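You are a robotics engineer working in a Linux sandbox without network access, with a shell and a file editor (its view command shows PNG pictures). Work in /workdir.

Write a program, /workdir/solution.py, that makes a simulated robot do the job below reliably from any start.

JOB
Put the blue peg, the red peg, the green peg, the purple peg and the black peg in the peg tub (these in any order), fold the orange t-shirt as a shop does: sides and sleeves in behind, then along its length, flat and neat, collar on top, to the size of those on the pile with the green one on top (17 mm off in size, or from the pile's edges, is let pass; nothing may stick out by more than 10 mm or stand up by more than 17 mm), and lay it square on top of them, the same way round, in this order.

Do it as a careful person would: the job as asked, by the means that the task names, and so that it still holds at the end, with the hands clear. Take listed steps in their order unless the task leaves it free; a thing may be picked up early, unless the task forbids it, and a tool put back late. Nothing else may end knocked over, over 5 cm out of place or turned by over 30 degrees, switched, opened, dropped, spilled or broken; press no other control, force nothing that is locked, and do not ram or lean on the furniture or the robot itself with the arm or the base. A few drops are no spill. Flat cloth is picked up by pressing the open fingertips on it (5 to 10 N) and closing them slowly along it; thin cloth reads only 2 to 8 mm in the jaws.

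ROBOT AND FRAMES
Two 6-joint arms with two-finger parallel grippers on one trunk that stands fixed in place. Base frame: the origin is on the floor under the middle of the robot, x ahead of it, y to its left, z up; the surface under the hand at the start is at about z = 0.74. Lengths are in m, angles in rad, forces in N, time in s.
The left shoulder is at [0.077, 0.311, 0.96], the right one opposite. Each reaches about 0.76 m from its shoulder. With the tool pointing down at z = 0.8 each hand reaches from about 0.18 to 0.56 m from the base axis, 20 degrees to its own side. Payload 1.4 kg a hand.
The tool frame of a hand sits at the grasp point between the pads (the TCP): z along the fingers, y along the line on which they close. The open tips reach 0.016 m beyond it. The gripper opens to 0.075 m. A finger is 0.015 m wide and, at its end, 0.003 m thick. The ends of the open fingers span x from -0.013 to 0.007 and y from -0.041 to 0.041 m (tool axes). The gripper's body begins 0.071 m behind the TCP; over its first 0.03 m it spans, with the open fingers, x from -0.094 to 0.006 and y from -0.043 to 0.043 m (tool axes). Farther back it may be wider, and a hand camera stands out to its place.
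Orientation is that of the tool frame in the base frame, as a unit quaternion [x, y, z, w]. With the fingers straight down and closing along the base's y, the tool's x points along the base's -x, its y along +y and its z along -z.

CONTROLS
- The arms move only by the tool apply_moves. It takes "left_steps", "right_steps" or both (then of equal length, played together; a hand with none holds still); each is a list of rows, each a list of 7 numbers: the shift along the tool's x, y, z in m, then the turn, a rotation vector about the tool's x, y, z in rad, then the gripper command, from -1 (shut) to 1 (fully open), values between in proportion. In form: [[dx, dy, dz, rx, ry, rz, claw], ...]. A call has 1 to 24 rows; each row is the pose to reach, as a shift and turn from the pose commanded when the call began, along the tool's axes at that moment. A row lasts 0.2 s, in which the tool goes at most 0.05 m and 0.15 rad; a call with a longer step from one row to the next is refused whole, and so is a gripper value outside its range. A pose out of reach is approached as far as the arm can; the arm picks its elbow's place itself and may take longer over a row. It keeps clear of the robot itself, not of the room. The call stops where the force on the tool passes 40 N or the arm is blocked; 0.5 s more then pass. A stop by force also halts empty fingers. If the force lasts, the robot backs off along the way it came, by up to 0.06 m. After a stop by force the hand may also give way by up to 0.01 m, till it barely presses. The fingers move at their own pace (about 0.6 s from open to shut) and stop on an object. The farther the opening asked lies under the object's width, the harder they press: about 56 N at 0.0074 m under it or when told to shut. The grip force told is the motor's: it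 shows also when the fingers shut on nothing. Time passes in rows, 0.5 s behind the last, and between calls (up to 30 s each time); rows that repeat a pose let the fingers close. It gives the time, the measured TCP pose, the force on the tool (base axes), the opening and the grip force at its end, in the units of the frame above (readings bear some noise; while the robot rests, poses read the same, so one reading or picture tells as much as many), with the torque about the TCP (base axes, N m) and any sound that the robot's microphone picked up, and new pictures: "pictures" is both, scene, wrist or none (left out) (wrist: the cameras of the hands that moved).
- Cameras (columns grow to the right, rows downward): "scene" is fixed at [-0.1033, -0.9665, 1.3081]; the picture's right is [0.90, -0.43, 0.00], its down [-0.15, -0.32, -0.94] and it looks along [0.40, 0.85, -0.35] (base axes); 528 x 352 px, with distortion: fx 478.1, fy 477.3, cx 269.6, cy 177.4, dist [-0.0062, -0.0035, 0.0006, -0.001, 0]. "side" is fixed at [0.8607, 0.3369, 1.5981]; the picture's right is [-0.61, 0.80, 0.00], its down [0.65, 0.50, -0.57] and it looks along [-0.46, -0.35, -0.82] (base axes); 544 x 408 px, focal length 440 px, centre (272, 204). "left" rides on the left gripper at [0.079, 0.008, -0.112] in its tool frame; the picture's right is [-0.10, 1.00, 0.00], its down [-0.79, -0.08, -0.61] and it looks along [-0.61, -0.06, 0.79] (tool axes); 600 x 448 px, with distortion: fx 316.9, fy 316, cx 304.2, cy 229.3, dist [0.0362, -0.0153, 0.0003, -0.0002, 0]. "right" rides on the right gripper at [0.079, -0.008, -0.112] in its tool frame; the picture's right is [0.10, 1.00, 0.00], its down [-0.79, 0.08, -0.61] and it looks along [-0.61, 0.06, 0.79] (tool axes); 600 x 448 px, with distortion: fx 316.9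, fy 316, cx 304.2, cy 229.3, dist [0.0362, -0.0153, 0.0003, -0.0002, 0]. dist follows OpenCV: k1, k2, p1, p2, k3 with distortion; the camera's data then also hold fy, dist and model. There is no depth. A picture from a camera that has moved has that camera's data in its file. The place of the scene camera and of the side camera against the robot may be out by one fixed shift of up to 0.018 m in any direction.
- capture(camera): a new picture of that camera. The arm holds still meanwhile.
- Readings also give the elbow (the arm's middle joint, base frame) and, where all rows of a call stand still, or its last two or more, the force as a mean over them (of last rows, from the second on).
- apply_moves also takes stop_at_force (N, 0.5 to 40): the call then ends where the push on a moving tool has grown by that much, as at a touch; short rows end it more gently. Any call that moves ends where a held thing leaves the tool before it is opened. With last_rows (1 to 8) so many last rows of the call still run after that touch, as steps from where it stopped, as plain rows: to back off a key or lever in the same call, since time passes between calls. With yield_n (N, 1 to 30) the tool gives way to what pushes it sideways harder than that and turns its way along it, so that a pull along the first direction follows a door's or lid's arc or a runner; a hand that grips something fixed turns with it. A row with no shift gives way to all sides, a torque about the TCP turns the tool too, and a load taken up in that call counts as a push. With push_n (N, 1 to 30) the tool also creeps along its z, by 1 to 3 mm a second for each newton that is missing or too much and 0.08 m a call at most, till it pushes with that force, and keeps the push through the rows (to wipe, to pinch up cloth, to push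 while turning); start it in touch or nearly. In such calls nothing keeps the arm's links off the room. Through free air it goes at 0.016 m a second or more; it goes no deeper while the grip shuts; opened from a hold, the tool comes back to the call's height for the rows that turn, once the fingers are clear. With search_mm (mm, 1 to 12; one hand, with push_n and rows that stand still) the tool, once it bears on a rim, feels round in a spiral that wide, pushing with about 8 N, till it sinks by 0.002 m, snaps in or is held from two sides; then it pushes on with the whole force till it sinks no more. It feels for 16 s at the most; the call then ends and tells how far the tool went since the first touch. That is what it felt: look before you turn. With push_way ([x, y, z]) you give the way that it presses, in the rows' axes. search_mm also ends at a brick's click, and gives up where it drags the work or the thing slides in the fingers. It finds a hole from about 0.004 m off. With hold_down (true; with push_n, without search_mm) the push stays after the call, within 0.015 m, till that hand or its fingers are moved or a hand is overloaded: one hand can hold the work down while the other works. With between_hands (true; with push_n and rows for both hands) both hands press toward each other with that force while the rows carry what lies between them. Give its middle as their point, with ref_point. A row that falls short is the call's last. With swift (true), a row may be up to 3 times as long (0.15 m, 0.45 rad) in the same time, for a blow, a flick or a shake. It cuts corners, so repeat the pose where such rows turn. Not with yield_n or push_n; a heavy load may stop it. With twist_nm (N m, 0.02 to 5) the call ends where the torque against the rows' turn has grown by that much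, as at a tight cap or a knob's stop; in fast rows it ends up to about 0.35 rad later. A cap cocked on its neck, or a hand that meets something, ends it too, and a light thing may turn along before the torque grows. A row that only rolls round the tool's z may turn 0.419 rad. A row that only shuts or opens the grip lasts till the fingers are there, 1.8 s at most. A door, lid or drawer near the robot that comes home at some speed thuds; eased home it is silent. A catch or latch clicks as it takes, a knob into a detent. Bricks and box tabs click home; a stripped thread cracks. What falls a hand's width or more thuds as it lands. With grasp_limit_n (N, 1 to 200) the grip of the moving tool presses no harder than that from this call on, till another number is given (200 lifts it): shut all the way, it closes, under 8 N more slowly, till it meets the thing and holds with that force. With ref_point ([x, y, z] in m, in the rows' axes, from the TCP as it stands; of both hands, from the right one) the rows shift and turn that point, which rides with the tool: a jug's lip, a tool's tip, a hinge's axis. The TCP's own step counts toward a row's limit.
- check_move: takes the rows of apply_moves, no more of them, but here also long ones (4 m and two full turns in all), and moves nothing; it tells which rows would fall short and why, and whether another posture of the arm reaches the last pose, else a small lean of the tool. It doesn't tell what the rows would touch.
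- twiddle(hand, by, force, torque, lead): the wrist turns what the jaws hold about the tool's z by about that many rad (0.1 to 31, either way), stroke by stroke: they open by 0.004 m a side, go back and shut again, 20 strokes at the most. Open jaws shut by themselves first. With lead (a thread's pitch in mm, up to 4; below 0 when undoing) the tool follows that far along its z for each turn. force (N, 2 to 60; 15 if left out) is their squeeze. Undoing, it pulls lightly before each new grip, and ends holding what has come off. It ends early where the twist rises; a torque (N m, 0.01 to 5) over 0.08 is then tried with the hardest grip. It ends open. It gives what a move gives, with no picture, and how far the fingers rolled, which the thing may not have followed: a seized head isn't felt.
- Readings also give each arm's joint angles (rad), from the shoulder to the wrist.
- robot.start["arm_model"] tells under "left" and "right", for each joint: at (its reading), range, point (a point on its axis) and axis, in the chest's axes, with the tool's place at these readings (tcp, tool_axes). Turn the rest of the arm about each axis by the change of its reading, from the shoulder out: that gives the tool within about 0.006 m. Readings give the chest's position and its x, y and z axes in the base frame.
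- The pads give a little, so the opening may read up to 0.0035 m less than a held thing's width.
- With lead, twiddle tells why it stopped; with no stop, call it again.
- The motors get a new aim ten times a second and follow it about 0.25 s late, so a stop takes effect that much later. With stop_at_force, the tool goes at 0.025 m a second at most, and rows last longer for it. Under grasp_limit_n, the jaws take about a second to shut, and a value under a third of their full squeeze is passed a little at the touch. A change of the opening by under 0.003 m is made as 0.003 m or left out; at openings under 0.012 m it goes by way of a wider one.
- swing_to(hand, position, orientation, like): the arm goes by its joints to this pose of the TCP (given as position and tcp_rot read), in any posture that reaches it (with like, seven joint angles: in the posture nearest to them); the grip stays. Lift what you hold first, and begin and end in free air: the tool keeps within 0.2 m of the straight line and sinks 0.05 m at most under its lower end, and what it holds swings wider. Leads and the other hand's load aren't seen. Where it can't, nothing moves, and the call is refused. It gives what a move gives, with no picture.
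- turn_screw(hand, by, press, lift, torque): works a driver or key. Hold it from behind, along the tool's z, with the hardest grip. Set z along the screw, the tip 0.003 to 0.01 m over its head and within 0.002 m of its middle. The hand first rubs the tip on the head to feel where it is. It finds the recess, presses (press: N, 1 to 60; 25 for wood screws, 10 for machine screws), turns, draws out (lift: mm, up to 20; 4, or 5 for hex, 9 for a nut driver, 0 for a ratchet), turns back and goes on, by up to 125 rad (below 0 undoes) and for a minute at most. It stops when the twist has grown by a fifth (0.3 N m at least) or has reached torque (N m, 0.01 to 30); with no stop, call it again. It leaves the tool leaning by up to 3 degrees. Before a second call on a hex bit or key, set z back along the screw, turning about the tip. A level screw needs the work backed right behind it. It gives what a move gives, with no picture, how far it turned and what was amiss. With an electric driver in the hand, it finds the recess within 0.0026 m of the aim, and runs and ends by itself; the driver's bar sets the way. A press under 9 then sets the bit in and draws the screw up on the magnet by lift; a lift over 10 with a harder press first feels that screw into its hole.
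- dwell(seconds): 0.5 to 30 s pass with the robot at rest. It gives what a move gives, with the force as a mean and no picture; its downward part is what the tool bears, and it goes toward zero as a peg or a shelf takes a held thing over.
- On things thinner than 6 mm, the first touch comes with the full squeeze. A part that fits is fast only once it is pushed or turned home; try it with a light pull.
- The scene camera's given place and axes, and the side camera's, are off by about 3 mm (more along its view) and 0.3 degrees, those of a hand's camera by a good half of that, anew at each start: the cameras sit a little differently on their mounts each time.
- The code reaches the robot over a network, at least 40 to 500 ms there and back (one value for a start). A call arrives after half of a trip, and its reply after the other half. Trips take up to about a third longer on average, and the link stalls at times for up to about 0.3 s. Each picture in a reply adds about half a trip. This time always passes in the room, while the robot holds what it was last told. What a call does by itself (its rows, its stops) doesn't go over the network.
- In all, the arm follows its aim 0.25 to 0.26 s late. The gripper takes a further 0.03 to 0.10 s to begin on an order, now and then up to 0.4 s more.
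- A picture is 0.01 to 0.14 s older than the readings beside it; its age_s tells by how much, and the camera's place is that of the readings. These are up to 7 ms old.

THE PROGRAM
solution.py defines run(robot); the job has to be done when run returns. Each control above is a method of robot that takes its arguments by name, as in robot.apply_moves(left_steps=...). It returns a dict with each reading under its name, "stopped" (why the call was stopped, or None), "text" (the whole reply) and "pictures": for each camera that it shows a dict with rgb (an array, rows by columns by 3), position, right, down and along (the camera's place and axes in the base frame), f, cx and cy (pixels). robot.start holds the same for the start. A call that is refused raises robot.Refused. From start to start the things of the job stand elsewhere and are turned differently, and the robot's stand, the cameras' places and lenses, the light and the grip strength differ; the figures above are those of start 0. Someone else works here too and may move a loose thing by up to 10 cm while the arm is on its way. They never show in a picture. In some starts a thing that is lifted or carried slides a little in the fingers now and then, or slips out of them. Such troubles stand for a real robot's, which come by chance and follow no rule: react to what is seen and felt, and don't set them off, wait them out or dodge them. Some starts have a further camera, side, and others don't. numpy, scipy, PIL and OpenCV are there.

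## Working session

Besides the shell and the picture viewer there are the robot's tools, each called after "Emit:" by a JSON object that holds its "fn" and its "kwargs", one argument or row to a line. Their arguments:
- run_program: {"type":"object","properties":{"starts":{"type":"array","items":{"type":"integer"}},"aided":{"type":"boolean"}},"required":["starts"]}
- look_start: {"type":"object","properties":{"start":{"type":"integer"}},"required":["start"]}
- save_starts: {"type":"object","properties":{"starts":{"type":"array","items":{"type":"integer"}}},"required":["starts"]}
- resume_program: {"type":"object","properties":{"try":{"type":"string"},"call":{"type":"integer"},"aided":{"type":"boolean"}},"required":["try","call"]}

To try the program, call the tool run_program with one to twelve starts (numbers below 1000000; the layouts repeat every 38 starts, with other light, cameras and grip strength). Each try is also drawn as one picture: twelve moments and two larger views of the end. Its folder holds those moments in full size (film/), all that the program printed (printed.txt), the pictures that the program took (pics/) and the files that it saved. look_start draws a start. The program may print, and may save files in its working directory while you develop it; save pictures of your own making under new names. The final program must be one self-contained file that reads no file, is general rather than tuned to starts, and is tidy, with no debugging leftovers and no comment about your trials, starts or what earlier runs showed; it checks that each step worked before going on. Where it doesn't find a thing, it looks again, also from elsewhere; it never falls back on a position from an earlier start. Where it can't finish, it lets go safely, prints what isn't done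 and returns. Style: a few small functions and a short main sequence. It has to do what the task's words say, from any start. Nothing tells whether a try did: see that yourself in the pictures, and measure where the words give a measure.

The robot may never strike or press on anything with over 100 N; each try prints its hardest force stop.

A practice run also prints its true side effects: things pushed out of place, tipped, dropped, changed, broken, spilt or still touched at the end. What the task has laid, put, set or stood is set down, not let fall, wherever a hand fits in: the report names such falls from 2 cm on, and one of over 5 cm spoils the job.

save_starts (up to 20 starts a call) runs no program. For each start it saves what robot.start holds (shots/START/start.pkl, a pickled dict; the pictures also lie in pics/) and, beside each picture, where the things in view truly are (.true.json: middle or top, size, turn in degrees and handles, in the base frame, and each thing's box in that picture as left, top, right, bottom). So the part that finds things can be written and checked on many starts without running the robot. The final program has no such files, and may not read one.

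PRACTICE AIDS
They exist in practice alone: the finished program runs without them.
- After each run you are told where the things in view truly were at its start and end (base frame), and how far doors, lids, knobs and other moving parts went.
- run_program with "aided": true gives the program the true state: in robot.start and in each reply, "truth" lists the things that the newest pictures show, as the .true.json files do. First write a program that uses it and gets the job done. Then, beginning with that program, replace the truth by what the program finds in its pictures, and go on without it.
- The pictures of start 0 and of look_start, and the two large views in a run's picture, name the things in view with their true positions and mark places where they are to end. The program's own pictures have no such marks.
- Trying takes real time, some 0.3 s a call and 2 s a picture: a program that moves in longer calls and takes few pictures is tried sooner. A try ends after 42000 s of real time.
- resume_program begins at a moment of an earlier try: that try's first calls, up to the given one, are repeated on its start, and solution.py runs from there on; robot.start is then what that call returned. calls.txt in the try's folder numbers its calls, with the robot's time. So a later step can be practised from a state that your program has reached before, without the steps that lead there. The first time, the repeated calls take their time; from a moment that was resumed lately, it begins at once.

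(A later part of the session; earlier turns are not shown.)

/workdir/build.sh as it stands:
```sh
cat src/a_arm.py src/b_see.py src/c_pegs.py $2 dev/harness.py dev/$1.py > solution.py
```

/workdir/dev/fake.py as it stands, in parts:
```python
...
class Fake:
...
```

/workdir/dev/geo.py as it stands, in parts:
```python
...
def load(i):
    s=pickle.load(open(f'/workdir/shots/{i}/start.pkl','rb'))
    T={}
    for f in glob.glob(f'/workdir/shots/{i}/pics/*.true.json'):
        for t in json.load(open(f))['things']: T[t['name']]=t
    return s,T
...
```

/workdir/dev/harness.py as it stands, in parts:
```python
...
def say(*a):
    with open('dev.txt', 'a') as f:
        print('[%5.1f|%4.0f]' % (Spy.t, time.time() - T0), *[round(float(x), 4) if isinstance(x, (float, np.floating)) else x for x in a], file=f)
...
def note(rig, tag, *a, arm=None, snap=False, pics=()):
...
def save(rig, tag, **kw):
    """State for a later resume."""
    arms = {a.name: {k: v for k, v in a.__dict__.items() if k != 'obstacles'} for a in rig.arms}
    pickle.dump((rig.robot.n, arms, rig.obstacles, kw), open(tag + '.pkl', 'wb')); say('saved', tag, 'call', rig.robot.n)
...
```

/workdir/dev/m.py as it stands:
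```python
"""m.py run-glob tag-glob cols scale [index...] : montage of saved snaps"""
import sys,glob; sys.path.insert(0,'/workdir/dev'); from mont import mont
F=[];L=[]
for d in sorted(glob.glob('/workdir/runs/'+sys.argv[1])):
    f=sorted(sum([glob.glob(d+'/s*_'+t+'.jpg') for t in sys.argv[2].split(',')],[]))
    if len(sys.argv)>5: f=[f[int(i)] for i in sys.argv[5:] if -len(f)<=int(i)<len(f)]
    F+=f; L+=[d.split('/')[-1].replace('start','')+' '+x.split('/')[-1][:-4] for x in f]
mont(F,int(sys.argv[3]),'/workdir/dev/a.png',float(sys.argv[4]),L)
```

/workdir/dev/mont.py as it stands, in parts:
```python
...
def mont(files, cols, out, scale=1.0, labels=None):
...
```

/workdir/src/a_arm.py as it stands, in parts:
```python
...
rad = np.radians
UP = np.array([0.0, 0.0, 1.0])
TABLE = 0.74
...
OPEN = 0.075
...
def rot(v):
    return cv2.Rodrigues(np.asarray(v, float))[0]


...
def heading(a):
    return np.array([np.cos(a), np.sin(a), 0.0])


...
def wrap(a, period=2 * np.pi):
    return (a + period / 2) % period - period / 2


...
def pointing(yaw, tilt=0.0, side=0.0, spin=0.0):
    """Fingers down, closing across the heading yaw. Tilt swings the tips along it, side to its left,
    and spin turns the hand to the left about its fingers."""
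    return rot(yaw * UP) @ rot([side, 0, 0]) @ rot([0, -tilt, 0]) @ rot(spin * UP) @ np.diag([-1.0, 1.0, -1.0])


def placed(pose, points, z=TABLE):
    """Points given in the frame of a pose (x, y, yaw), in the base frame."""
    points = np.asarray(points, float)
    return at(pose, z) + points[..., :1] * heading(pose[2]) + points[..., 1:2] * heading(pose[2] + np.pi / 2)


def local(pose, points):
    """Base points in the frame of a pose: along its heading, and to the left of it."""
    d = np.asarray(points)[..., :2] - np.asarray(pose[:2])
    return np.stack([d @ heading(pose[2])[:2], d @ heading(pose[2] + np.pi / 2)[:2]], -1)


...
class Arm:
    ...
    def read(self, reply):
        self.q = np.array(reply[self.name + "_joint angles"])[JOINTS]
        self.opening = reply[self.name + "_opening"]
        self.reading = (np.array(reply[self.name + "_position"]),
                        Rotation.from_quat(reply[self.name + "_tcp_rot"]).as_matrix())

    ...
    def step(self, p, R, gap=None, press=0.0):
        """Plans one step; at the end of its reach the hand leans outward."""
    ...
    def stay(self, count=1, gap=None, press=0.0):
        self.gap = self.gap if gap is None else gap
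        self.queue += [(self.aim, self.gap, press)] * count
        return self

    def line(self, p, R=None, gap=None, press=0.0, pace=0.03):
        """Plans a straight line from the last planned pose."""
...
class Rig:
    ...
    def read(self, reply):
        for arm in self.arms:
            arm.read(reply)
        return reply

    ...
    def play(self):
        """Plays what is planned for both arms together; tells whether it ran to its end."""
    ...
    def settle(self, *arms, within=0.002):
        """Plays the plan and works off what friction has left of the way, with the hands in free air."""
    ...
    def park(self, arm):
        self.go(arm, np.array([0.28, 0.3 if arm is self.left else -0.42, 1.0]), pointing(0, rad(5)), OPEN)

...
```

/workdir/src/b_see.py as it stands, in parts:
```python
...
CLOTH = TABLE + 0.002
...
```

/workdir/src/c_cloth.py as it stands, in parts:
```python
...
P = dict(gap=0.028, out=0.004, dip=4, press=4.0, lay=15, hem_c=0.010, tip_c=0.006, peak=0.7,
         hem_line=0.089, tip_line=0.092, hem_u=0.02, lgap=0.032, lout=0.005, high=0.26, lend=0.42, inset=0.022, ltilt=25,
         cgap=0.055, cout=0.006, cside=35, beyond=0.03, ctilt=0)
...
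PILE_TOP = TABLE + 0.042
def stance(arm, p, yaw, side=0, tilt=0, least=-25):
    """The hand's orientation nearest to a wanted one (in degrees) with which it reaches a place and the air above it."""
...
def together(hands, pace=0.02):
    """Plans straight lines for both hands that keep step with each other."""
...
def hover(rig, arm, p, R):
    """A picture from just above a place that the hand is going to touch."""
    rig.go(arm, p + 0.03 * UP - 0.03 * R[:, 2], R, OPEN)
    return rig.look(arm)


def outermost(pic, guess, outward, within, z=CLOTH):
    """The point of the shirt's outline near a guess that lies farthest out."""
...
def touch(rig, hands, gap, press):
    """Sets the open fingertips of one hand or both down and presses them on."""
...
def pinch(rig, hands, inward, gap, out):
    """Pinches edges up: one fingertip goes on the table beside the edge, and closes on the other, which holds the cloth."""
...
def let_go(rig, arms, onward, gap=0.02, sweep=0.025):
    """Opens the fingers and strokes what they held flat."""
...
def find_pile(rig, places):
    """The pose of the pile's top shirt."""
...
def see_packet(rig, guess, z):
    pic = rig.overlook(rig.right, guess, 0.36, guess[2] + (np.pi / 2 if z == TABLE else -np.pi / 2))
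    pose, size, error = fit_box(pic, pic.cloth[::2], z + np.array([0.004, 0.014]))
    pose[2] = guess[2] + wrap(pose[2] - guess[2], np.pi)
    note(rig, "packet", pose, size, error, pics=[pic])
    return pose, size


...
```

```bash
cd /workdir; cat > dev/x7.py <<'E'

def shove(rig, start, end, offset, z, yaw, press, pace=0.012):
    """Presses the open fingertips on a thing and slides it from one pose to another."""
    arm = rig.right
    count = int(max(np.linalg.norm(end[:2] - start[:2]) / pace, abs(end[2] - start[2]) / 0.08)) + 2
    poses = np.linspace(start, end, count)
    far = max(placed(start, offset, z), placed(end, offset, z), key=arm.span)
    R = stance(arm, far, yaw) if abs(end[2] - start[2]) < 1 else pointing(yaw)
    touch(rig, {arm: (placed(start, offset, z), R)}, OPEN, press)
    for pose in poses[1:]:
        arm.step(placed(pose, offset, z), rot((pose[2] - start[2]) * UP) @ R, press=press)
    arm.stay(press=press * 0.9); rig.play(); note(rig, 'shoved', arm=arm, snap=True)
    arm.line(arm.goal()[0] + 0.05 * UP); rig.play()

def flip_onto(rig, packet, size, pile):
    ahead, sides = heading(packet[2]), {rig.left: 1, rig.right: -1}
    yaw0 = packet[2] + np.pi
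    half = size[1] / 2 - 0.022
    def facing(arm, p, yaw, lean):
        return stance(arm, p, yaw - sides[arm] * np.pi / 2, sides[arm] * lean, 25, 25)
    hands = {}
    for arm, side in sides.items():
        guess = placed(packet, (-size[0] / 2, -side * half), CLOTH)
        R = facing(arm, guess + 0.015 * ahead, yaw0, -4)
        seen = outermost(hover(rig, arm, guess + 0.015 * ahead + 0.01 * UP, R), guess, -ahead, 0.03, TABLE + 0.008)
        hands[arm] = placed(packet, (local(packet, seen)[0], -side * half)), R
        note(rig, 'fold seen', local(packet, seen))
    say('pinched', pinch(rig, hands, ahead, P['fgap'], 0.008))
    hang = size[0] - (P['fgap'] - 0.008) + 0.005
    def carry(pose, u, z, lean, pace=0.02):
        ends = {arm: placed(pose, (u, side * half), z) for arm, side in sides.items()}
        together({arm: (p, facing(arm, p, wrap(pose[2]), lean)) for arm, p in ends.items()}, pace)
    back = np.r_[packet[:2], yaw0]
    carry(back, size[0] / 2 - 0.035, TABLE + 0.05, -5, 0.012)
    carry(back, 0.02, PILE_TOP + hang + 0.03, 10)
    rig.play()
    for arm in sides: note(rig, 'lifted', arm=arm, snap=True)
    u0, u1 = size[0] / 2 - 0.01, size[0] / 2 - hang
    carry(pile, u0, PILE_TOP + hang + 0.03, 20, 0.015)
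    for arm in sides: arm.stay(2)
    carry(pile, u0 - 0.01, PILE_TOP + hang - 0.015, 20, 0.015)
    rig.play()
    for arm in sides: note(rig, 'over', arm=arm, snap=True)
    carry(pile, u0 - 0.07, PILE_TOP + hang * 0.62, 20, 0.015)
    carry(pile, u1 + 0.03, PILE_TOP + 0.05, 25, 0.015)
    carry(pile, u1, PILE_TOP + 0.022, 25, 0.015)
    rig.settle(*sides, within=0.003)
    for arm in sides: note(rig, 'down', arm=arm, snap=True)
    let_go(rig, sides, -heading(pile[2]), 0.025, 0.04)
    rig.park(rig.left)

def experiment(robot):
    P.update(fgap=0.045)
    rig, S = restore(robot, '013_start35', 'packet'); packet, size, pile = S['packet'], S['size'], S['pile']
    goal = np.array([0.41, -0.02, -np.pi])
    shove(rig, packet, goal, (0, 0), TABLE + 0.015, packet[2] + rad(95), 5.0)
    packet, size = see_packet(rig, np.r_[goal[:2], 0], TABLE); packet[2] += np.pi
    home, work = pile.copy(), np.array([0.42, -0.26, 0.0]); del rig.obstacles['pile']
    shove(rig, pile, work, (-0.02, 0.03), PILE_TOP, pile[2] - rad(20), 5.0)
    pile = find_pile(rig, [work]); save(rig, 'near', packet=packet, size=size, pile=pile, home=home)
    flip_onto(rig, packet, size, pile)
    see_packet(rig, pile, PILE_TOP); save(rig, 'laid', packet=packet, size=size, pile=pile, home=home)
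    del rig.obstacles['pile']
    shove(rig, pile, home, (0, 0), PILE_TOP + 0.018, pile[2] - rad(20), 6.0)
    see_packet(rig, home, PILE_TOP)
E
cat > dev/dry.py <<'E'
"""Dry run of a resume experiment on the kinematic stand-in."""
import sys,re; n=sys.argv[1]; src=open('/workdir/dev/fake.py').read().split('P0=dict')[0]; exec(src)
f=Fake(int(n)); d='/tmp/dry_start'+n; os.system(f'rm -rf {d}; mkdir -p {d}'); os.chdir(d); f.holds=9; f.released=lambda:None
old=G['restore']
def restore(robot,run,tag):
    rig,kw=old(robot,run,tag); G['RIG']=rig
    for a in rig.arms: f.arms[a.name].command=a.command; f.arms[a.name].aim=a.aim; f.arms[a.name].q=a.q
    f.r.update({k:v for k,v in robot.last.items() if k!='truth'}); return rig,kw
G['restore']=restore
G['see_packet']=lambda rig,guess,z:(np.array(guess,float),np.array([0.225,0.185]))
G['find_pile']=lambda rig,places:np.array(places[0],float)
G['outermost']=lambda pic,guess,*a,**k:guess
G['run'](f); os.system('tail -n 4 dev.txt | cut -c1-150')
E
sh build.sh x7 src/c_cloth.py; python3 dev/dry.py 35; sed -n 227,231p runs/013_start35/calls.txt
```

```text
  File "solution.py", line 182, in step
    raise Failed(f"the place {np.round(p, 2)} is out of the {self.name} arm's reach")
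Failed: the place [ 0.41 -0.02  0.76] is out of the right arm's reach

^^^
  File "solution.py", line 182, in step
    raise Failed(f"the place {np.round(p, 2)} is out of the {self.name} arm's reach")
Failed: the place [ 0.41 -0.02  0.76] is out of the right arm's reach

227 404.9 s apply_moves
228 407.4 s apply_moves
229 407.5 s capture
230 410.1 s apply_moves
231 410.2 s capture
```

```bash
cd /workdir; sed -i 's/packet\[2\] + rad(95)/packet[2] + rad(116)/' dev/x7.py; sh build.sh x7 src/c_cloth.py; python3 dev/dry.py 35
```

```text
    del rig.obstacles['pile']
        ~~~~~~~~~~~~~^^^^^^^^
KeyError: 'pile'

le "solution.py", line 1067, in run
    experiment(spy)
    ~~~~~~~~~~^^^^^
  File "solution.py", line 1146, in experiment
    del rig.obstacles['pile']
        ~~~~~~~~~~~~~^^^^^^^^
KeyError: 'pile'
```

Emit:
{"fn": "resume_program", "kwargs": {
  "try": "013_start35",
  "call": 229,
  "aided": true
}}

```text
start 35: the program ran to its end; ended at 527 s after 74 calls; force stops 1, the hardest at 40 N; side effects: none; picture: runs/014_start35/film.png
truly, at the start (base frame, m): blue peg middle [0.387, 0.305, 0.748], turned 121.0 degrees; peg tub top [0.703, 0.163, 0.744], turned -173.0 degrees; red peg middle [0.348, 0.204, 0.748], turned -6.0 degrees; green peg middle [0.507, 0.069, 0.748], turned -42.0 degrees; purple peg middle [0.558, 0.29, 0.748], turned 0.0 degrees; black peg middle [0.535, 0.156, 0.748], turned -28.0 degrees; orange t-shirt middle [0.555, -0.199, 0.742], its own corners (two of the hem, then the upper outer ends) [[0.319, -0.36, 0.742], [0.328, -0.027, 0.742], [0.677, 0.05, 0.743], [0.663, -0.455, 0.743]], the middle of its top edge [0.758, -0.205, 0.742], 100% lying open
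truly, at the end (base frame, m): blue peg middle [0.699, 0.172, 0.755], turned -179.0 degrees; peg tub top [0.699, 0.164, 0.744], turned -173.0 degrees; red peg middle [0.711, 0.2, 0.752], turned 2.0 degrees; green peg middle [0.7, 0.144, 0.752], turned 5.0 degrees; purple peg middle [0.7, 0.17, 0.773], turned -14.0 degrees; black peg middle [0.709, 0.123, 0.752], turned 1.0 degrees; orange t-shirt middle [0.484, -0.55, 0.795], its own corners (two of the hem, then the upper outer ends) [[0.547, -0.513, 0.788], [0.545, -0.584, 0.792], [0.551, -0.514, 0.798], [0.545, -0.572, 0.801]], the middle of its top edge [0.594, -0.534, 0.783], 28% lying open; folded green t-shirt middle [0.506, -0.557, 0.771], turned -87.0 degrees; folded cream t-shirt middle [0.505, -0.555, 0.75], turned -91.0 degrees
```

```bash
cd /workdir; cut -c1-135 runs/014_start35/dev.txt; python3 dev/m.py 014_start35 shoved,packet,lifted,over,down 4 0.6
```

```text
[415.1|2185] #235 touch err [-5.5  0.4 -7.2] tilt 1 Fz 7.5 open 0.0748 grip 0.1
[424.5|2551] #238 shoved err [-3.9 -1.9 -3. ] tilt 1 Fz 3.7 open 0.0748 grip 0.1
[431.3|2635] #242 packet [ 0.4022 -0.0271  0.1043] [0.2243 0.1854] 0.0013 top 0.779
[440.5|2667] #248 touch err [-5.7  3.5 -3.3] tilt 9 Fz 10.2 open 0.0748 grip 0.0
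[448.0|2716] #251 shoved err [-10.6  -1.5  -3.4] tilt 9 Fz 3.1 open 0.0748 grip 0.1
[457.8|2755] #258 pile [ 0.414  -0.2677 -0.0378]
[457.8|2755] saved near call 258
[462.8|2773] #260 fold seen [-0.106  -0.0431]
[465.6|2782] #262 fold seen [-0.1197  0.0663]
[471.3|2914] #267 touch err [1.8 5.6 2.7] tilt 25 Fz 8.7 open 0.0447 grip 0.0
[471.3|2917] #268 touch err [0.1 3.2 6. ] tilt 26 Fz 10.6 open 0.0451 grip 0.9
[474.0|2981] #270 shut err [13.5  5.2  3.6] tilt 26 Fz 3.4 open 0.0051 grip 51.0
[474.0|2985] #271 shut err [14.8  4.7  7.6] tilt 27 Fz 8.1 open 0.0062 grip 17.7
[474.0|2990] pinched True
[478.6|3089] #273 lifted err [ 0.8  8.2 -0.9] tilt 26 Fz -3.1 open 0.0048 grip 50.8
[478.6|3091] #274 lifted err [ 4.2  3.9 -7.3] tilt 27 Fz -2.9 open 0.0048 grip 51.3
[485.5|3228] #277 over err [0.3 5.3 5.9] tilt 57 Fz 1.6 open 0.0048 grip 50.9
[485.5|3231] #278 over err [ -2.4   5.3 -15.3] tilt 31 Fz 1.3 open 0.0046 grip 51.2
[492.6|3467] #283 down err [2.4 2.8 3.2] tilt 35 Fz 0.8 open 0.0048 grip 51.4
[492.6|3475] #284 down err [-0.2  0.3 -1.4] tilt 36 Fz -0.6 open 0.0046 grip 51.6
[505.7|3590] #290 packet [ 0.398  -0.2485 -0.0048] [0.2237 0.1826] 0.002 top 0.819
[505.7|3590] saved laid call 290
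[514.3|3702] #296 touch err [-10.7  -1.   -6.5] tilt 18 Fz 5.3 open 0.075 grip 0.0
[522.1|4002] #299 shoved err [-24.7  16.6  -6.8] tilt 15 Fz 7.8 open 0.0748 grip 0.0
[527.0|4061] #303 packet [ 0.4894 -0.5546  0.0252] [0.2195 0.1788] 0.0018 top 0.816
```

View /workdir/dev/a.png

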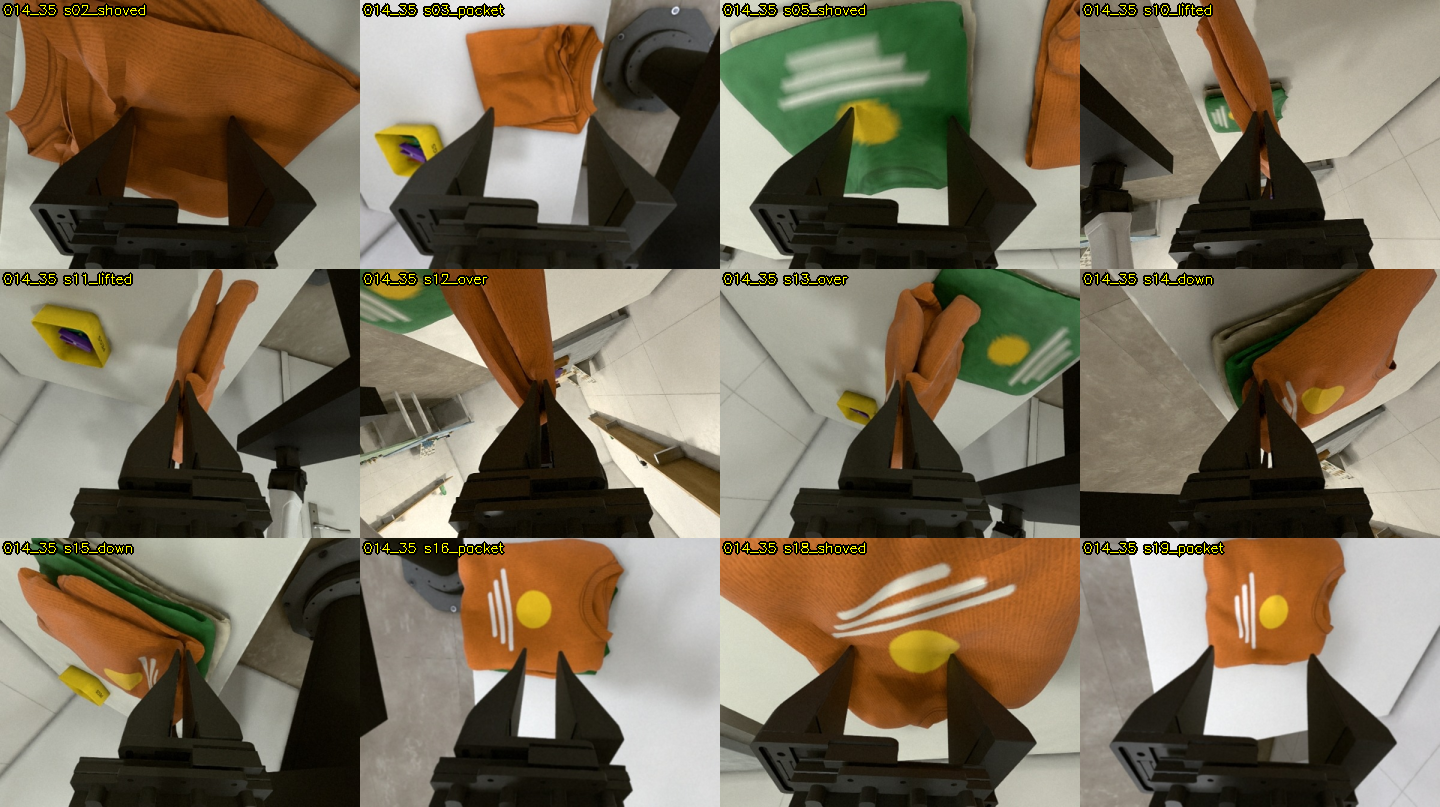

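```bash
cd /workdir; python3 - <<'E'
import pickle,cv2,glob,sys
sys.path.insert(0,'dev'); from mont import mont
st,log=pickle.load(open('runs/014_start35/log.pkl','rb'))
for t in log[-1][2]['truth']:
    if 'shirt' in t['name']: print(t)
f=sorted(glob.glob('runs/014_start35/film/*')); print(f[-4:])
a=cv2.imread('runs/014_start35/s16_packet.jpg')[:230,130:480]; b=cv2.imread('runs/014_start35/s19_packet.jpg')[:230,130:480]
mont([cv2.resize(x,None,fx=1.5,fy=1.5) for x in (a,b)]+f[-3:-1],2,'dev/a.png',1,['a','b','c','d'])
E
```

```text
{'name': 'orange t-shirt', 'centre': [0.484, -0.55, 0.795], 'corners': [[0.393, -0.641, 0.807], [0.592, -0.63, 0.792], [0.578, -0.442, 0.776], [0.381, -0.481, 0.807]], 'top_z': 0.816, 'own_corners': [[0.547, -0.513, 0.788], [0.545, -0.584, 0.792], [0.551, -0.514, 0.798], [0.545, -0.572, 0.801]], 'lies_open': 0.28, 'neck': [0.594, -0.534, 0.783]}
{'name': 'folded green t-shirt', 'centre': [0.506, -0.557, 0.771], 'size': [0.189, 0.229, 0.021], 'yaw': -87.0, 'tilt': 0, 'foot_top_z': [0.761, 0.782]}
{'name': 'folded cream t-shirt', 'centre': [0.505, -0.555, 0.75], 'size': [0.189, 0.229, 0.021], 'yaw': -91.0, 'tilt': 0, 'foot_top_z': [0.738, 0.762]}
['runs/014_start35/film/08_279s.png', 'runs/014_start35/film/09_347s.png', 'runs/014_start35/film/10_436s.png', 'runs/014_start35/film/11_527s.png']
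```

View /workdir/dev/a.png

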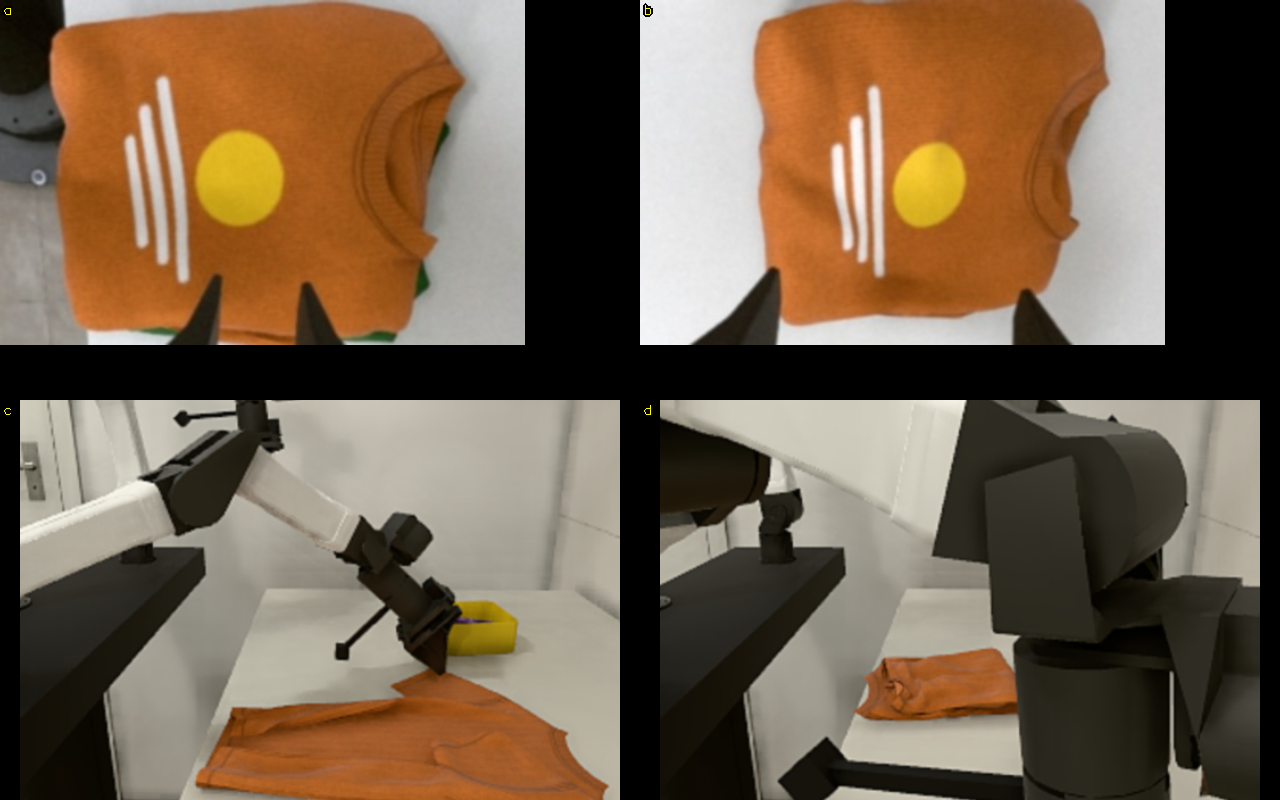

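```bash
cd /workdir; for s in 1 10 25 35 17 21 34; do echo == $s; sed -n '/pegs done/,/saved strip/p' runs/013_start$s/dev.txt | grep -E "pull|corner off|touch|shut|laid|STOP|strip \[" | cut -c14-125 | sed 's/np.float64//g; s/ grip.*//; s/  */ /g; s/open 0.02[0-9]*//; s/err //' | tr '\n' ';' | sed 's/;\( #[0-9]* corner\)/\n\1/g; s/;\( #[0-9]* strip\)/\n\1/g; s/#[0-9]* //g'; echo; done
```

```text
== 1
pull [ 0.02 -0.04 0. ] edge 0.2206 room 0.0925 0.0919 far [(0.626), (0.533)];touch [ 3.1 0.7 -0.9] tilt 0 Fz 6.7 open 0.075;corner off [ 0.0054 -0.0007];touch [-1.3 1.3 4.7] tilt 4 Fz 16.5 ;shut [-1. 0.9 5.2] tilt 5 Fz 13.9 open 0.0028;laid True [-3.9 1.5 -0.7] tilt 14 Fz 1.9 open 0.0025;corner off [-0.0517 0.0239];touch [ 0.4 -1.3 -1.2] tilt 11 Fz 8.8 ;shut [ 2.1 -6.4 -0.5] tilt 11 Fz 4.6 open 0.0022;laid True [5.6 4.6 8.1] tilt 30 Fz 1.4 open 0.0019;pull [0. 0. 0.] edge 0.2206 room 0.1244 0.1244 far [(0.625), (0.508)];corner off [ 0.0052 -0.0058];touch [2.9 2.3 5.9] tilt 4 Fz 11.7 ;shut [ 3.4 12.4 6.7] tilt 2 Fz 7.3 open 0.0022;laid True [1.6 0.4 0.7] tilt 15 Fz 4.8 open 0.0019;corner off [-0.0587 -0.0257];touch [-1.2 1.3 6.4] tilt 35 Fz 9.3 ;shut [4. 8.5 6.6] tilt 37 Fz 7.1 open 0.0012;laid False [-7.5 -3.3 -8.9] tilt 19 Fz 0.6 open 0.0009;strip [0.092 0.0905 0.0883 0.0865 0.0876] [0.0848 0.0886 0.0899 0.092 0.0977] hem -0.0086 top 0.773;
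== 10
pull [0. 0. 0.] edge 0.2446 room 0.0213 0.0213 far [(0.602), (0.558)];corner off [ 0.0306 -0.0586];touch [-1.3 2. -0.8] tilt 5 Fz 9.2 ;shut [ 1.1 -15. -0.9] tilt 1 Fz 3.2 open 0.0;corner off [ 0.0036 -0.0014];touch [-17.4 9.6 1.5] tilt 7 Fz 7.9 ;shut [-14.3 6.6 2. ] tilt 6 Fz 1.8 open 0.0;corner off [ 0.0059 -0.0001];touch [-6. 2.8 -0.6] tilt 5 Fz 10.9 ;shut [-3.3 1.5 0.9] tilt 5 Fz 5.4 open 0.0028;laid True [-8.4 5.5 -3.6] tilt 14 Fz 2.8 open 0.0025;corner off [-0.0619 0.0271];touch [-5.6 1.7 -4.2] tilt 6 Fz 8.3 ;shut [-5.1 -4.6 -1.9] tilt 5 Fz 3.6 open 0.0031;laid True [-5.1 0.7 -1.6] tilt 20 Fz 0.0 open 0.0028;pull [0. 0. 0.] edge 0.2446 room 0.1148 0.1148 far [(0.597), (0.51)];corner off [ 0.0022 -0.0049];touch [-12.6 -7.2 0.9] tilt 6 Fz 9.7 ;shut [-9.7 -3.3 1.8] tilt 5 Fz 2.7 open 0.0011;STOPPED 189 stopped in row 4 (right hand): the held thing left the tool; the comma;laid False [0. 0. 0.] tilt 5 Fz -0.1 open 0.0;corner off [-0.0089 0.001 ];touch [-1.6 -3.1 -1. ] tilt 30 Fz 12.9 ;shut [-0.2 5.2 0.4] tilt 31 Fz 5.7 open 0.0025;laid True [-4.8 -1.3 -8.1] tilt 17 Fz 1.3 open 0.0025;strip [0.087 0.0861 0.0796 0.0776 0.0754] [0.0984 0.0982 0.0928 0.0941 0.0939] hem 0.0022 top 0.768;
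== 25
pull [ 0. -0.05 0. ] edge 0.2843 room 0.029 0.0336 far [(0.637), (0.595)];touch [-8.5 0. -1.9] tilt 1 Fz 7.3 open 0.0749;corner off [ 0.0049 -0.0052];touch [-11.7 -0.3 -1.5] tilt 5 Fz 13.2 ;shut [-10.9 -4.5 -0.1] tilt 4 Fz 7.3 open 0.0028;laid True [-18.4 -3.3 -6.7] tilt 15 Fz 2.4 open 0.0024;corner off [-0.0533 0.0241];touch [-10.6 1.8 0. ] tilt 19 Fz 15.1 ;shut [-7.3 -3.8 2.5] tilt 20 Fz 9.4 open 0.0024;laid True [-9.6 -0.2 -4.9] tilt 31 Fz 2.8 open 0.0018;pull [0. 0. 0.] edge 0.2843 room 0.0604 0.0604 far [(0.623), (0.57)];corner off [ 0.0028 -0.0018];touch [-15. -12.6 -1.6] tilt 6 Fz 8.9 ;shut [-24.3 -16.2 -5.2] tilt 8 Fz 2.6 open 0.0024;laid True [-22.3 -11.8 -4.5] tilt 14 Fz 4.1 open 0.0014;corner off [-0.0671 0.0009];touch [-7.2 -4.9 3.3] tilt 29 Fz 13.9 ;shut [-7.2 5. 4.2] tilt 30 Fz 8.4 open 0.0024;laid True [-13.2 -5.5 -9.2] tilt 27 Fz 2.8 open 0.0028;strip [0.1125 0.1107 0.1046 0.1023 0.1015] [0.0669 0.0714 0.0758 0.0808 0.0846] hem -0.0122 top 0.778;
== 35
pull [0. 0. 0.] edge 0.2902 room 0.0382 0.0382 far [(0.683), (0.587)];corner off [ 0.0093 -0.0094];touch [-0.4 -1.3 0.9] tilt 4 Fz 7.9 ;shut [ 0.3 -4.6 1.3] tilt 3 Fz 4.8 open 0.0033;laid True [ 1.3 -2.6 0.1] tilt 15 Fz 1.9 open 0.0031;corner off [-0.0449 0.0211];touch [ 3. -10. 3.5] tilt 21 Fz 6.7 ;shut [ 5.1 -16.4 5.9] tilt 21 Fz 3.6 open 0.0018;laid True [ 4.8 -11. 3.1] tilt 43 Fz 1.5 open 0.0013;pull [0. 0. 0.] edge 0.2902 room 0.0416 0.0416 far [(0.672), (0.566)];corner off [ 0.0053 -0.0031];touch [4.1 5.4 2.4] tilt 4 Fz 8.4 ;shut [ 8.8 11.7 3.8] tilt 4 Fz 3.9 open 0.002;laid True [10.2 -0.9 0.6] tilt 14 Fz 2.5 open 0.0018;corner off [-0.0373 -0.017 ];touch [1.4 6.9 9.5] tilt 46 Fz 7.2 ;shut [ 5.1 15.1 9.4] tilt 48 Fz 4.0 open 0.0009;corner off [-0.053 -0.0114];touch [4.7 4.5 9.2] tilt 41 Fz 7.1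 ;shut [ 8.1 12.2 9. ] tilt 43 Fz 5.3 open 0.0026;laid True [-2.4 1.2 -7.2] tilt 28 Fz 0.6 open 0.0024;strip [0.0825 0.0865 0.0851 0.0832 0.083 ] [0.0921 0.094 0.0911 0.1008 0.1061] hem -0.0051 top 0.781;
== 17
pull [0. 0. 0.] edge 0.2891 room 0.0475 0.0475 far [(0.592), (0.644)];corner off [ 0.0015 -0.0077];touch [-1.5 1.9 -0.4] tilt 4 Fz 9.0 ;shut [-0.3 -4.6 1.5] tilt 3 Fz 3.2 open 0.0023;laid True [-6.2 2.3 -1.6] tilt 14 Fz 2.3 open 0.0023;corner off [-0.0412 0.0044];touch [-1. 0.4 3.7] tilt 30 Fz 10.5 ;shut [ 1.2 -4.3 4.9] tilt 31 Fz 4.5 open 0.002;laid True [-0.9 4. 6.1] tilt 25 Fz 0.8 open 0.002;pull [0. 0. 0.] edge 0.2891 room 0.0638 0.0638 far [(0.589), (0.571)];corner off [ 0.001 -0.0017];touch [-2.6 -1.2 -0.5] tilt 4 Fz 10.7 ;shut [-1.6 -0.3 0.2] tilt 4 Fz 6.5 open 0.0032;laid True [-8.8 -3. -4.8] tilt 14 Fz 1.8 open 0.0032;corner off [-0.0471 -0.0181];touch [-2.9 0.4 -0.6] tilt 15 Fz 10.4 ;shut [-2.2 7.9 2.2] tilt 15 Fz 6.5 open 0.0023;laid True [-2. -0.6 -2.2] tilt 28 Fz 0.5 open 0.002;strip [0.1239 0.086 0.0838 0.0814 0.0798] [0.0787 0.0809 0.0836 0.091 0.0973] hem -0.0032 top 0.771;
== 21
pull [ 0.05 -0.05 0. ] edge 0.1877 room 0.053 0.0463 far [(0.63), (0.531)];touch [-3.3 0.1 -7.6] tilt 4 Fz 5.8 open 0.0751;corner off [ 0.0068 -0.004 ];touch [-11.1 3.6 -2.7] tilt 5 Fz 13.1 ;shut [-10.6 3.3 -1.3] tilt 5 Fz 8.0 open 0.0029;laid True [-5.1 -0.4 -3.6] tilt 14 Fz 2.3 open 0.0029;corner off [-0.0456 0.0201];touch [-6.2 0.8 -8.4] tilt 6 Fz 8.1 ;shut [-4.8 -3.5 -6.2] tilt 5 Fz 2.7 open 0.002;laid True [-2.2 0.4 -1. ] tilt 24 Fz 0.7 open 0.002;pull [0.01 0. 0. ] edge 0.1877 room 0.0482 0.0433 far [(0.633), (0.517)];touch [-2.2 0.9 -6.4] tilt 15 Fz 4.9 open 0.0751;corner off [ 0.0021 -0.0047];touch [0. 0. 0.] tilt 7 Fz 5.9 ;shut [-0.8 6. -3. ] tilt 5 Fz 8.4 open 0.0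;corner off [ 0.0028 -0.0059];touch [-0.4 -0.8 -2.6] tilt 6 Fz 8.1 ;shut [ 0.5 1.8 -2.1] tilt 5 Fz 1.5 open 0.0032;laid True [-2.2 -7.4 -1.9] tilt 14 Fz 2.0 open 0.0032;corner off [-0.0704 -0.0129];touch [-4.7 -3.5 -5.4] tilt 25 Fz 11.0 ;shut [-2.6 4.2 -3.9] tilt 27 Fz 5.5 open 0.0014;laid True [-1.1 -2. -0.7] tilt 16 Fz 0.6 open 0.0014;strip [0.1038 0.0966 0.0907 0.0811 0.0746] [0.0507 0.0622 0.0733 0.0925 0.1046] hem -0.0046 top 0.781;
== 34
pull [0. 0. 0.] edge 0.292 room 0.0354 0.0354 far [(0.75), (0.59)];corner off [ 0.0119 -0.0065];touch [-3. 0.9 0.6] tilt 4 Fz 9.9 ;shut [-2.8 -3.7 1.6] tilt 4 Fz 9.3 open 0.0023;laid True [ 0.7 1. -1.1] tilt 14 Fz 1.0 open 0.0023;corner off [-0.0459 0.0193];touch [-3.9 0.1 2.8] tilt 20 Fz 11.9 ;shut [-1.2 -5.9 4.3] tilt 20 Fz 8.3 open 0.002;laid True [2.1 0.9 4.3] tilt 52 Fz 1.3 open 0.002;pull [-0.03 -0.11 0. ] edge 0.292 room 0.081 0.0708 far [(0.661), (0.565)];touch [-1.1 1.1 1.5] tilt 5 Fz 9.9 open 0.0745;corner off [ 0.0054 -0.002 ];touch [3.7 0.6 1.4] tilt 4 Fz 9.9 ;shut [6. 5.7 3.2] tilt 4 Fz 3.9 open 0.0023;laid True [ 3.3 -4.8 -0.6] tilt 13 Fz 3.4 open 0.0023;corner off [-0.0808 0.0047];touch [-3.4 -1.1 5.1] tilt 34 Fz 14.0 ;shut [1.3 9.5 7.2] tilt 36 Fz 5.4 open 0.0031;laid True [-3. 1.2 -0.5] tilt 33 Fz 1.7 open 0.0031;strip [0.0847 0.0778 0.0674 0.0569 0.0483] [0.089 0.0938 0.0978 0.1102 0.1231] hem -0.0038 top 0.763;
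```

```bash
cd /workdir; python3 - <<'E'
import sys,glob,cv2; sys.path.insert(0,'/workdir/dev'); from mont import mont
F=[];L=[]
for s in (1,10,25,35,34):
    d=f'/workdir/runs/013_start{s}'
    f=sorted(glob.glob(d+'/s*.jpg')); k=[i for i,x in enumerate(f) if 'strip' in x][0]
    for x in f[k-6:k]:
        F.append(cv2.imread(x)[40:330,130:470]); L.append(f'{s} '+x.split('/')[-1][:-4])
mont(F,6,'/workdir/dev/a.png',0.72,L)
E
```

```text
(no output)
```

View /workdir/dev/a.png

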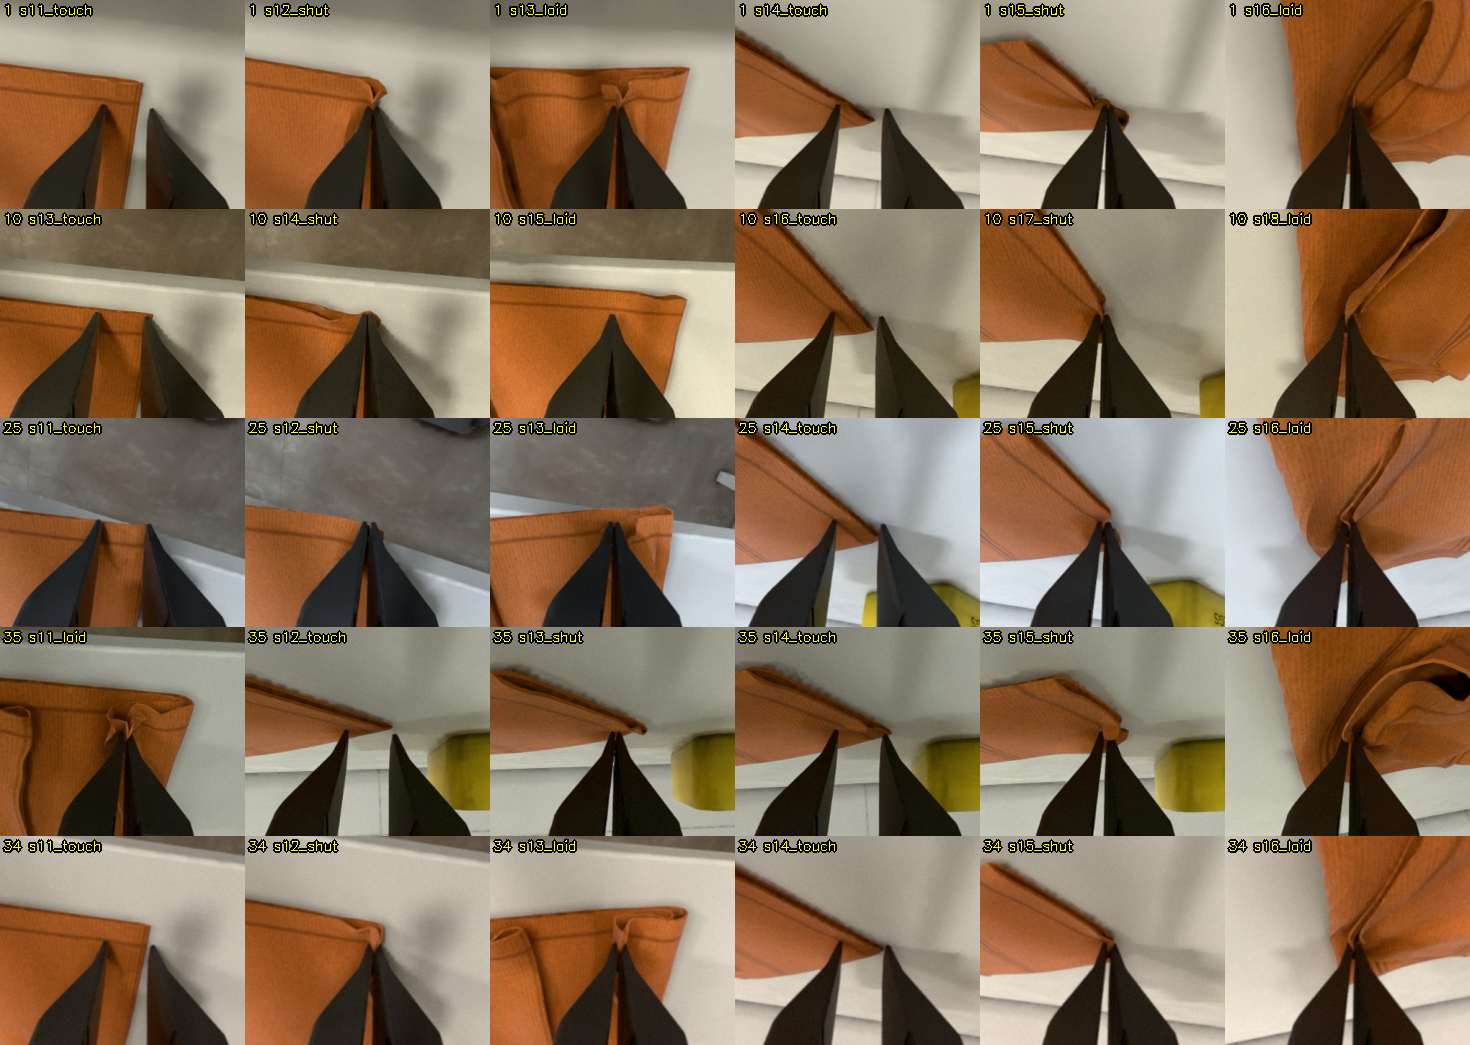

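```bash
cd /workdir; ls; ls runs | tail -30; wc -l src/*.py dev/*.py; cat build.sh
```

```text
build.sh
dev
pics
runs
shots
solution.py
src
start0
007_start9
008_start0
008_start1
008_start11
008_start15
008_start17
008_start21
008_start23
008_start27
008_start28
008_start30
008_start33
008_start35
009_start1
010_start1
011_start1
012_start17
013_start0
013_start1
013_start10
013_start11
013_start17
013_start21
013_start24
013_start25
013_start27
013_start33
013_start34
013_start35
014_start35
   318 src/a_arm.py
   244 src/b_see.py
   292 src/c_cloth.py
   166 src/c_pegs.py
   335 dev/base.py
    25 dev/c1.py
    25 dev/c2.py
    31 dev/c3.py
    10 dev/c4.py
    17 dev/c5.py
    66 dev/cal.py
    13 dev/dry.py
    23 dev/e1.py
    21 dev/e2.py
    70 dev/fake.py
    30 dev/geo.py
    63 dev/harness.py
    26 dev/kin.py
    30 dev/kin0.py
    10 dev/lay.py
    31 dev/ld.py
    60 dev/lib0.py
     8 dev/m.py
    19 dev/mont.py
    15 dev/t1.py
    35 dev/t2.py
    14 dev/t3.py
    19 dev/t4.py
    14 dev/t5.py
    14 dev/t6.py
    17 dev/t7.py
     5 dev/t8.py
    40 dev/x1.py
    21 dev/x2.py
    22 dev/x3.py
    15 dev/x4.py
    19 dev/x5.py
    14 dev/x6.py
    65 dev/x7.py
    23 dev/x_common.py
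  2285 total
cat src/a_arm.py src/b_see.py src/c_pegs.py $2 dev/harness.py dev/$1.py > solution.py
```

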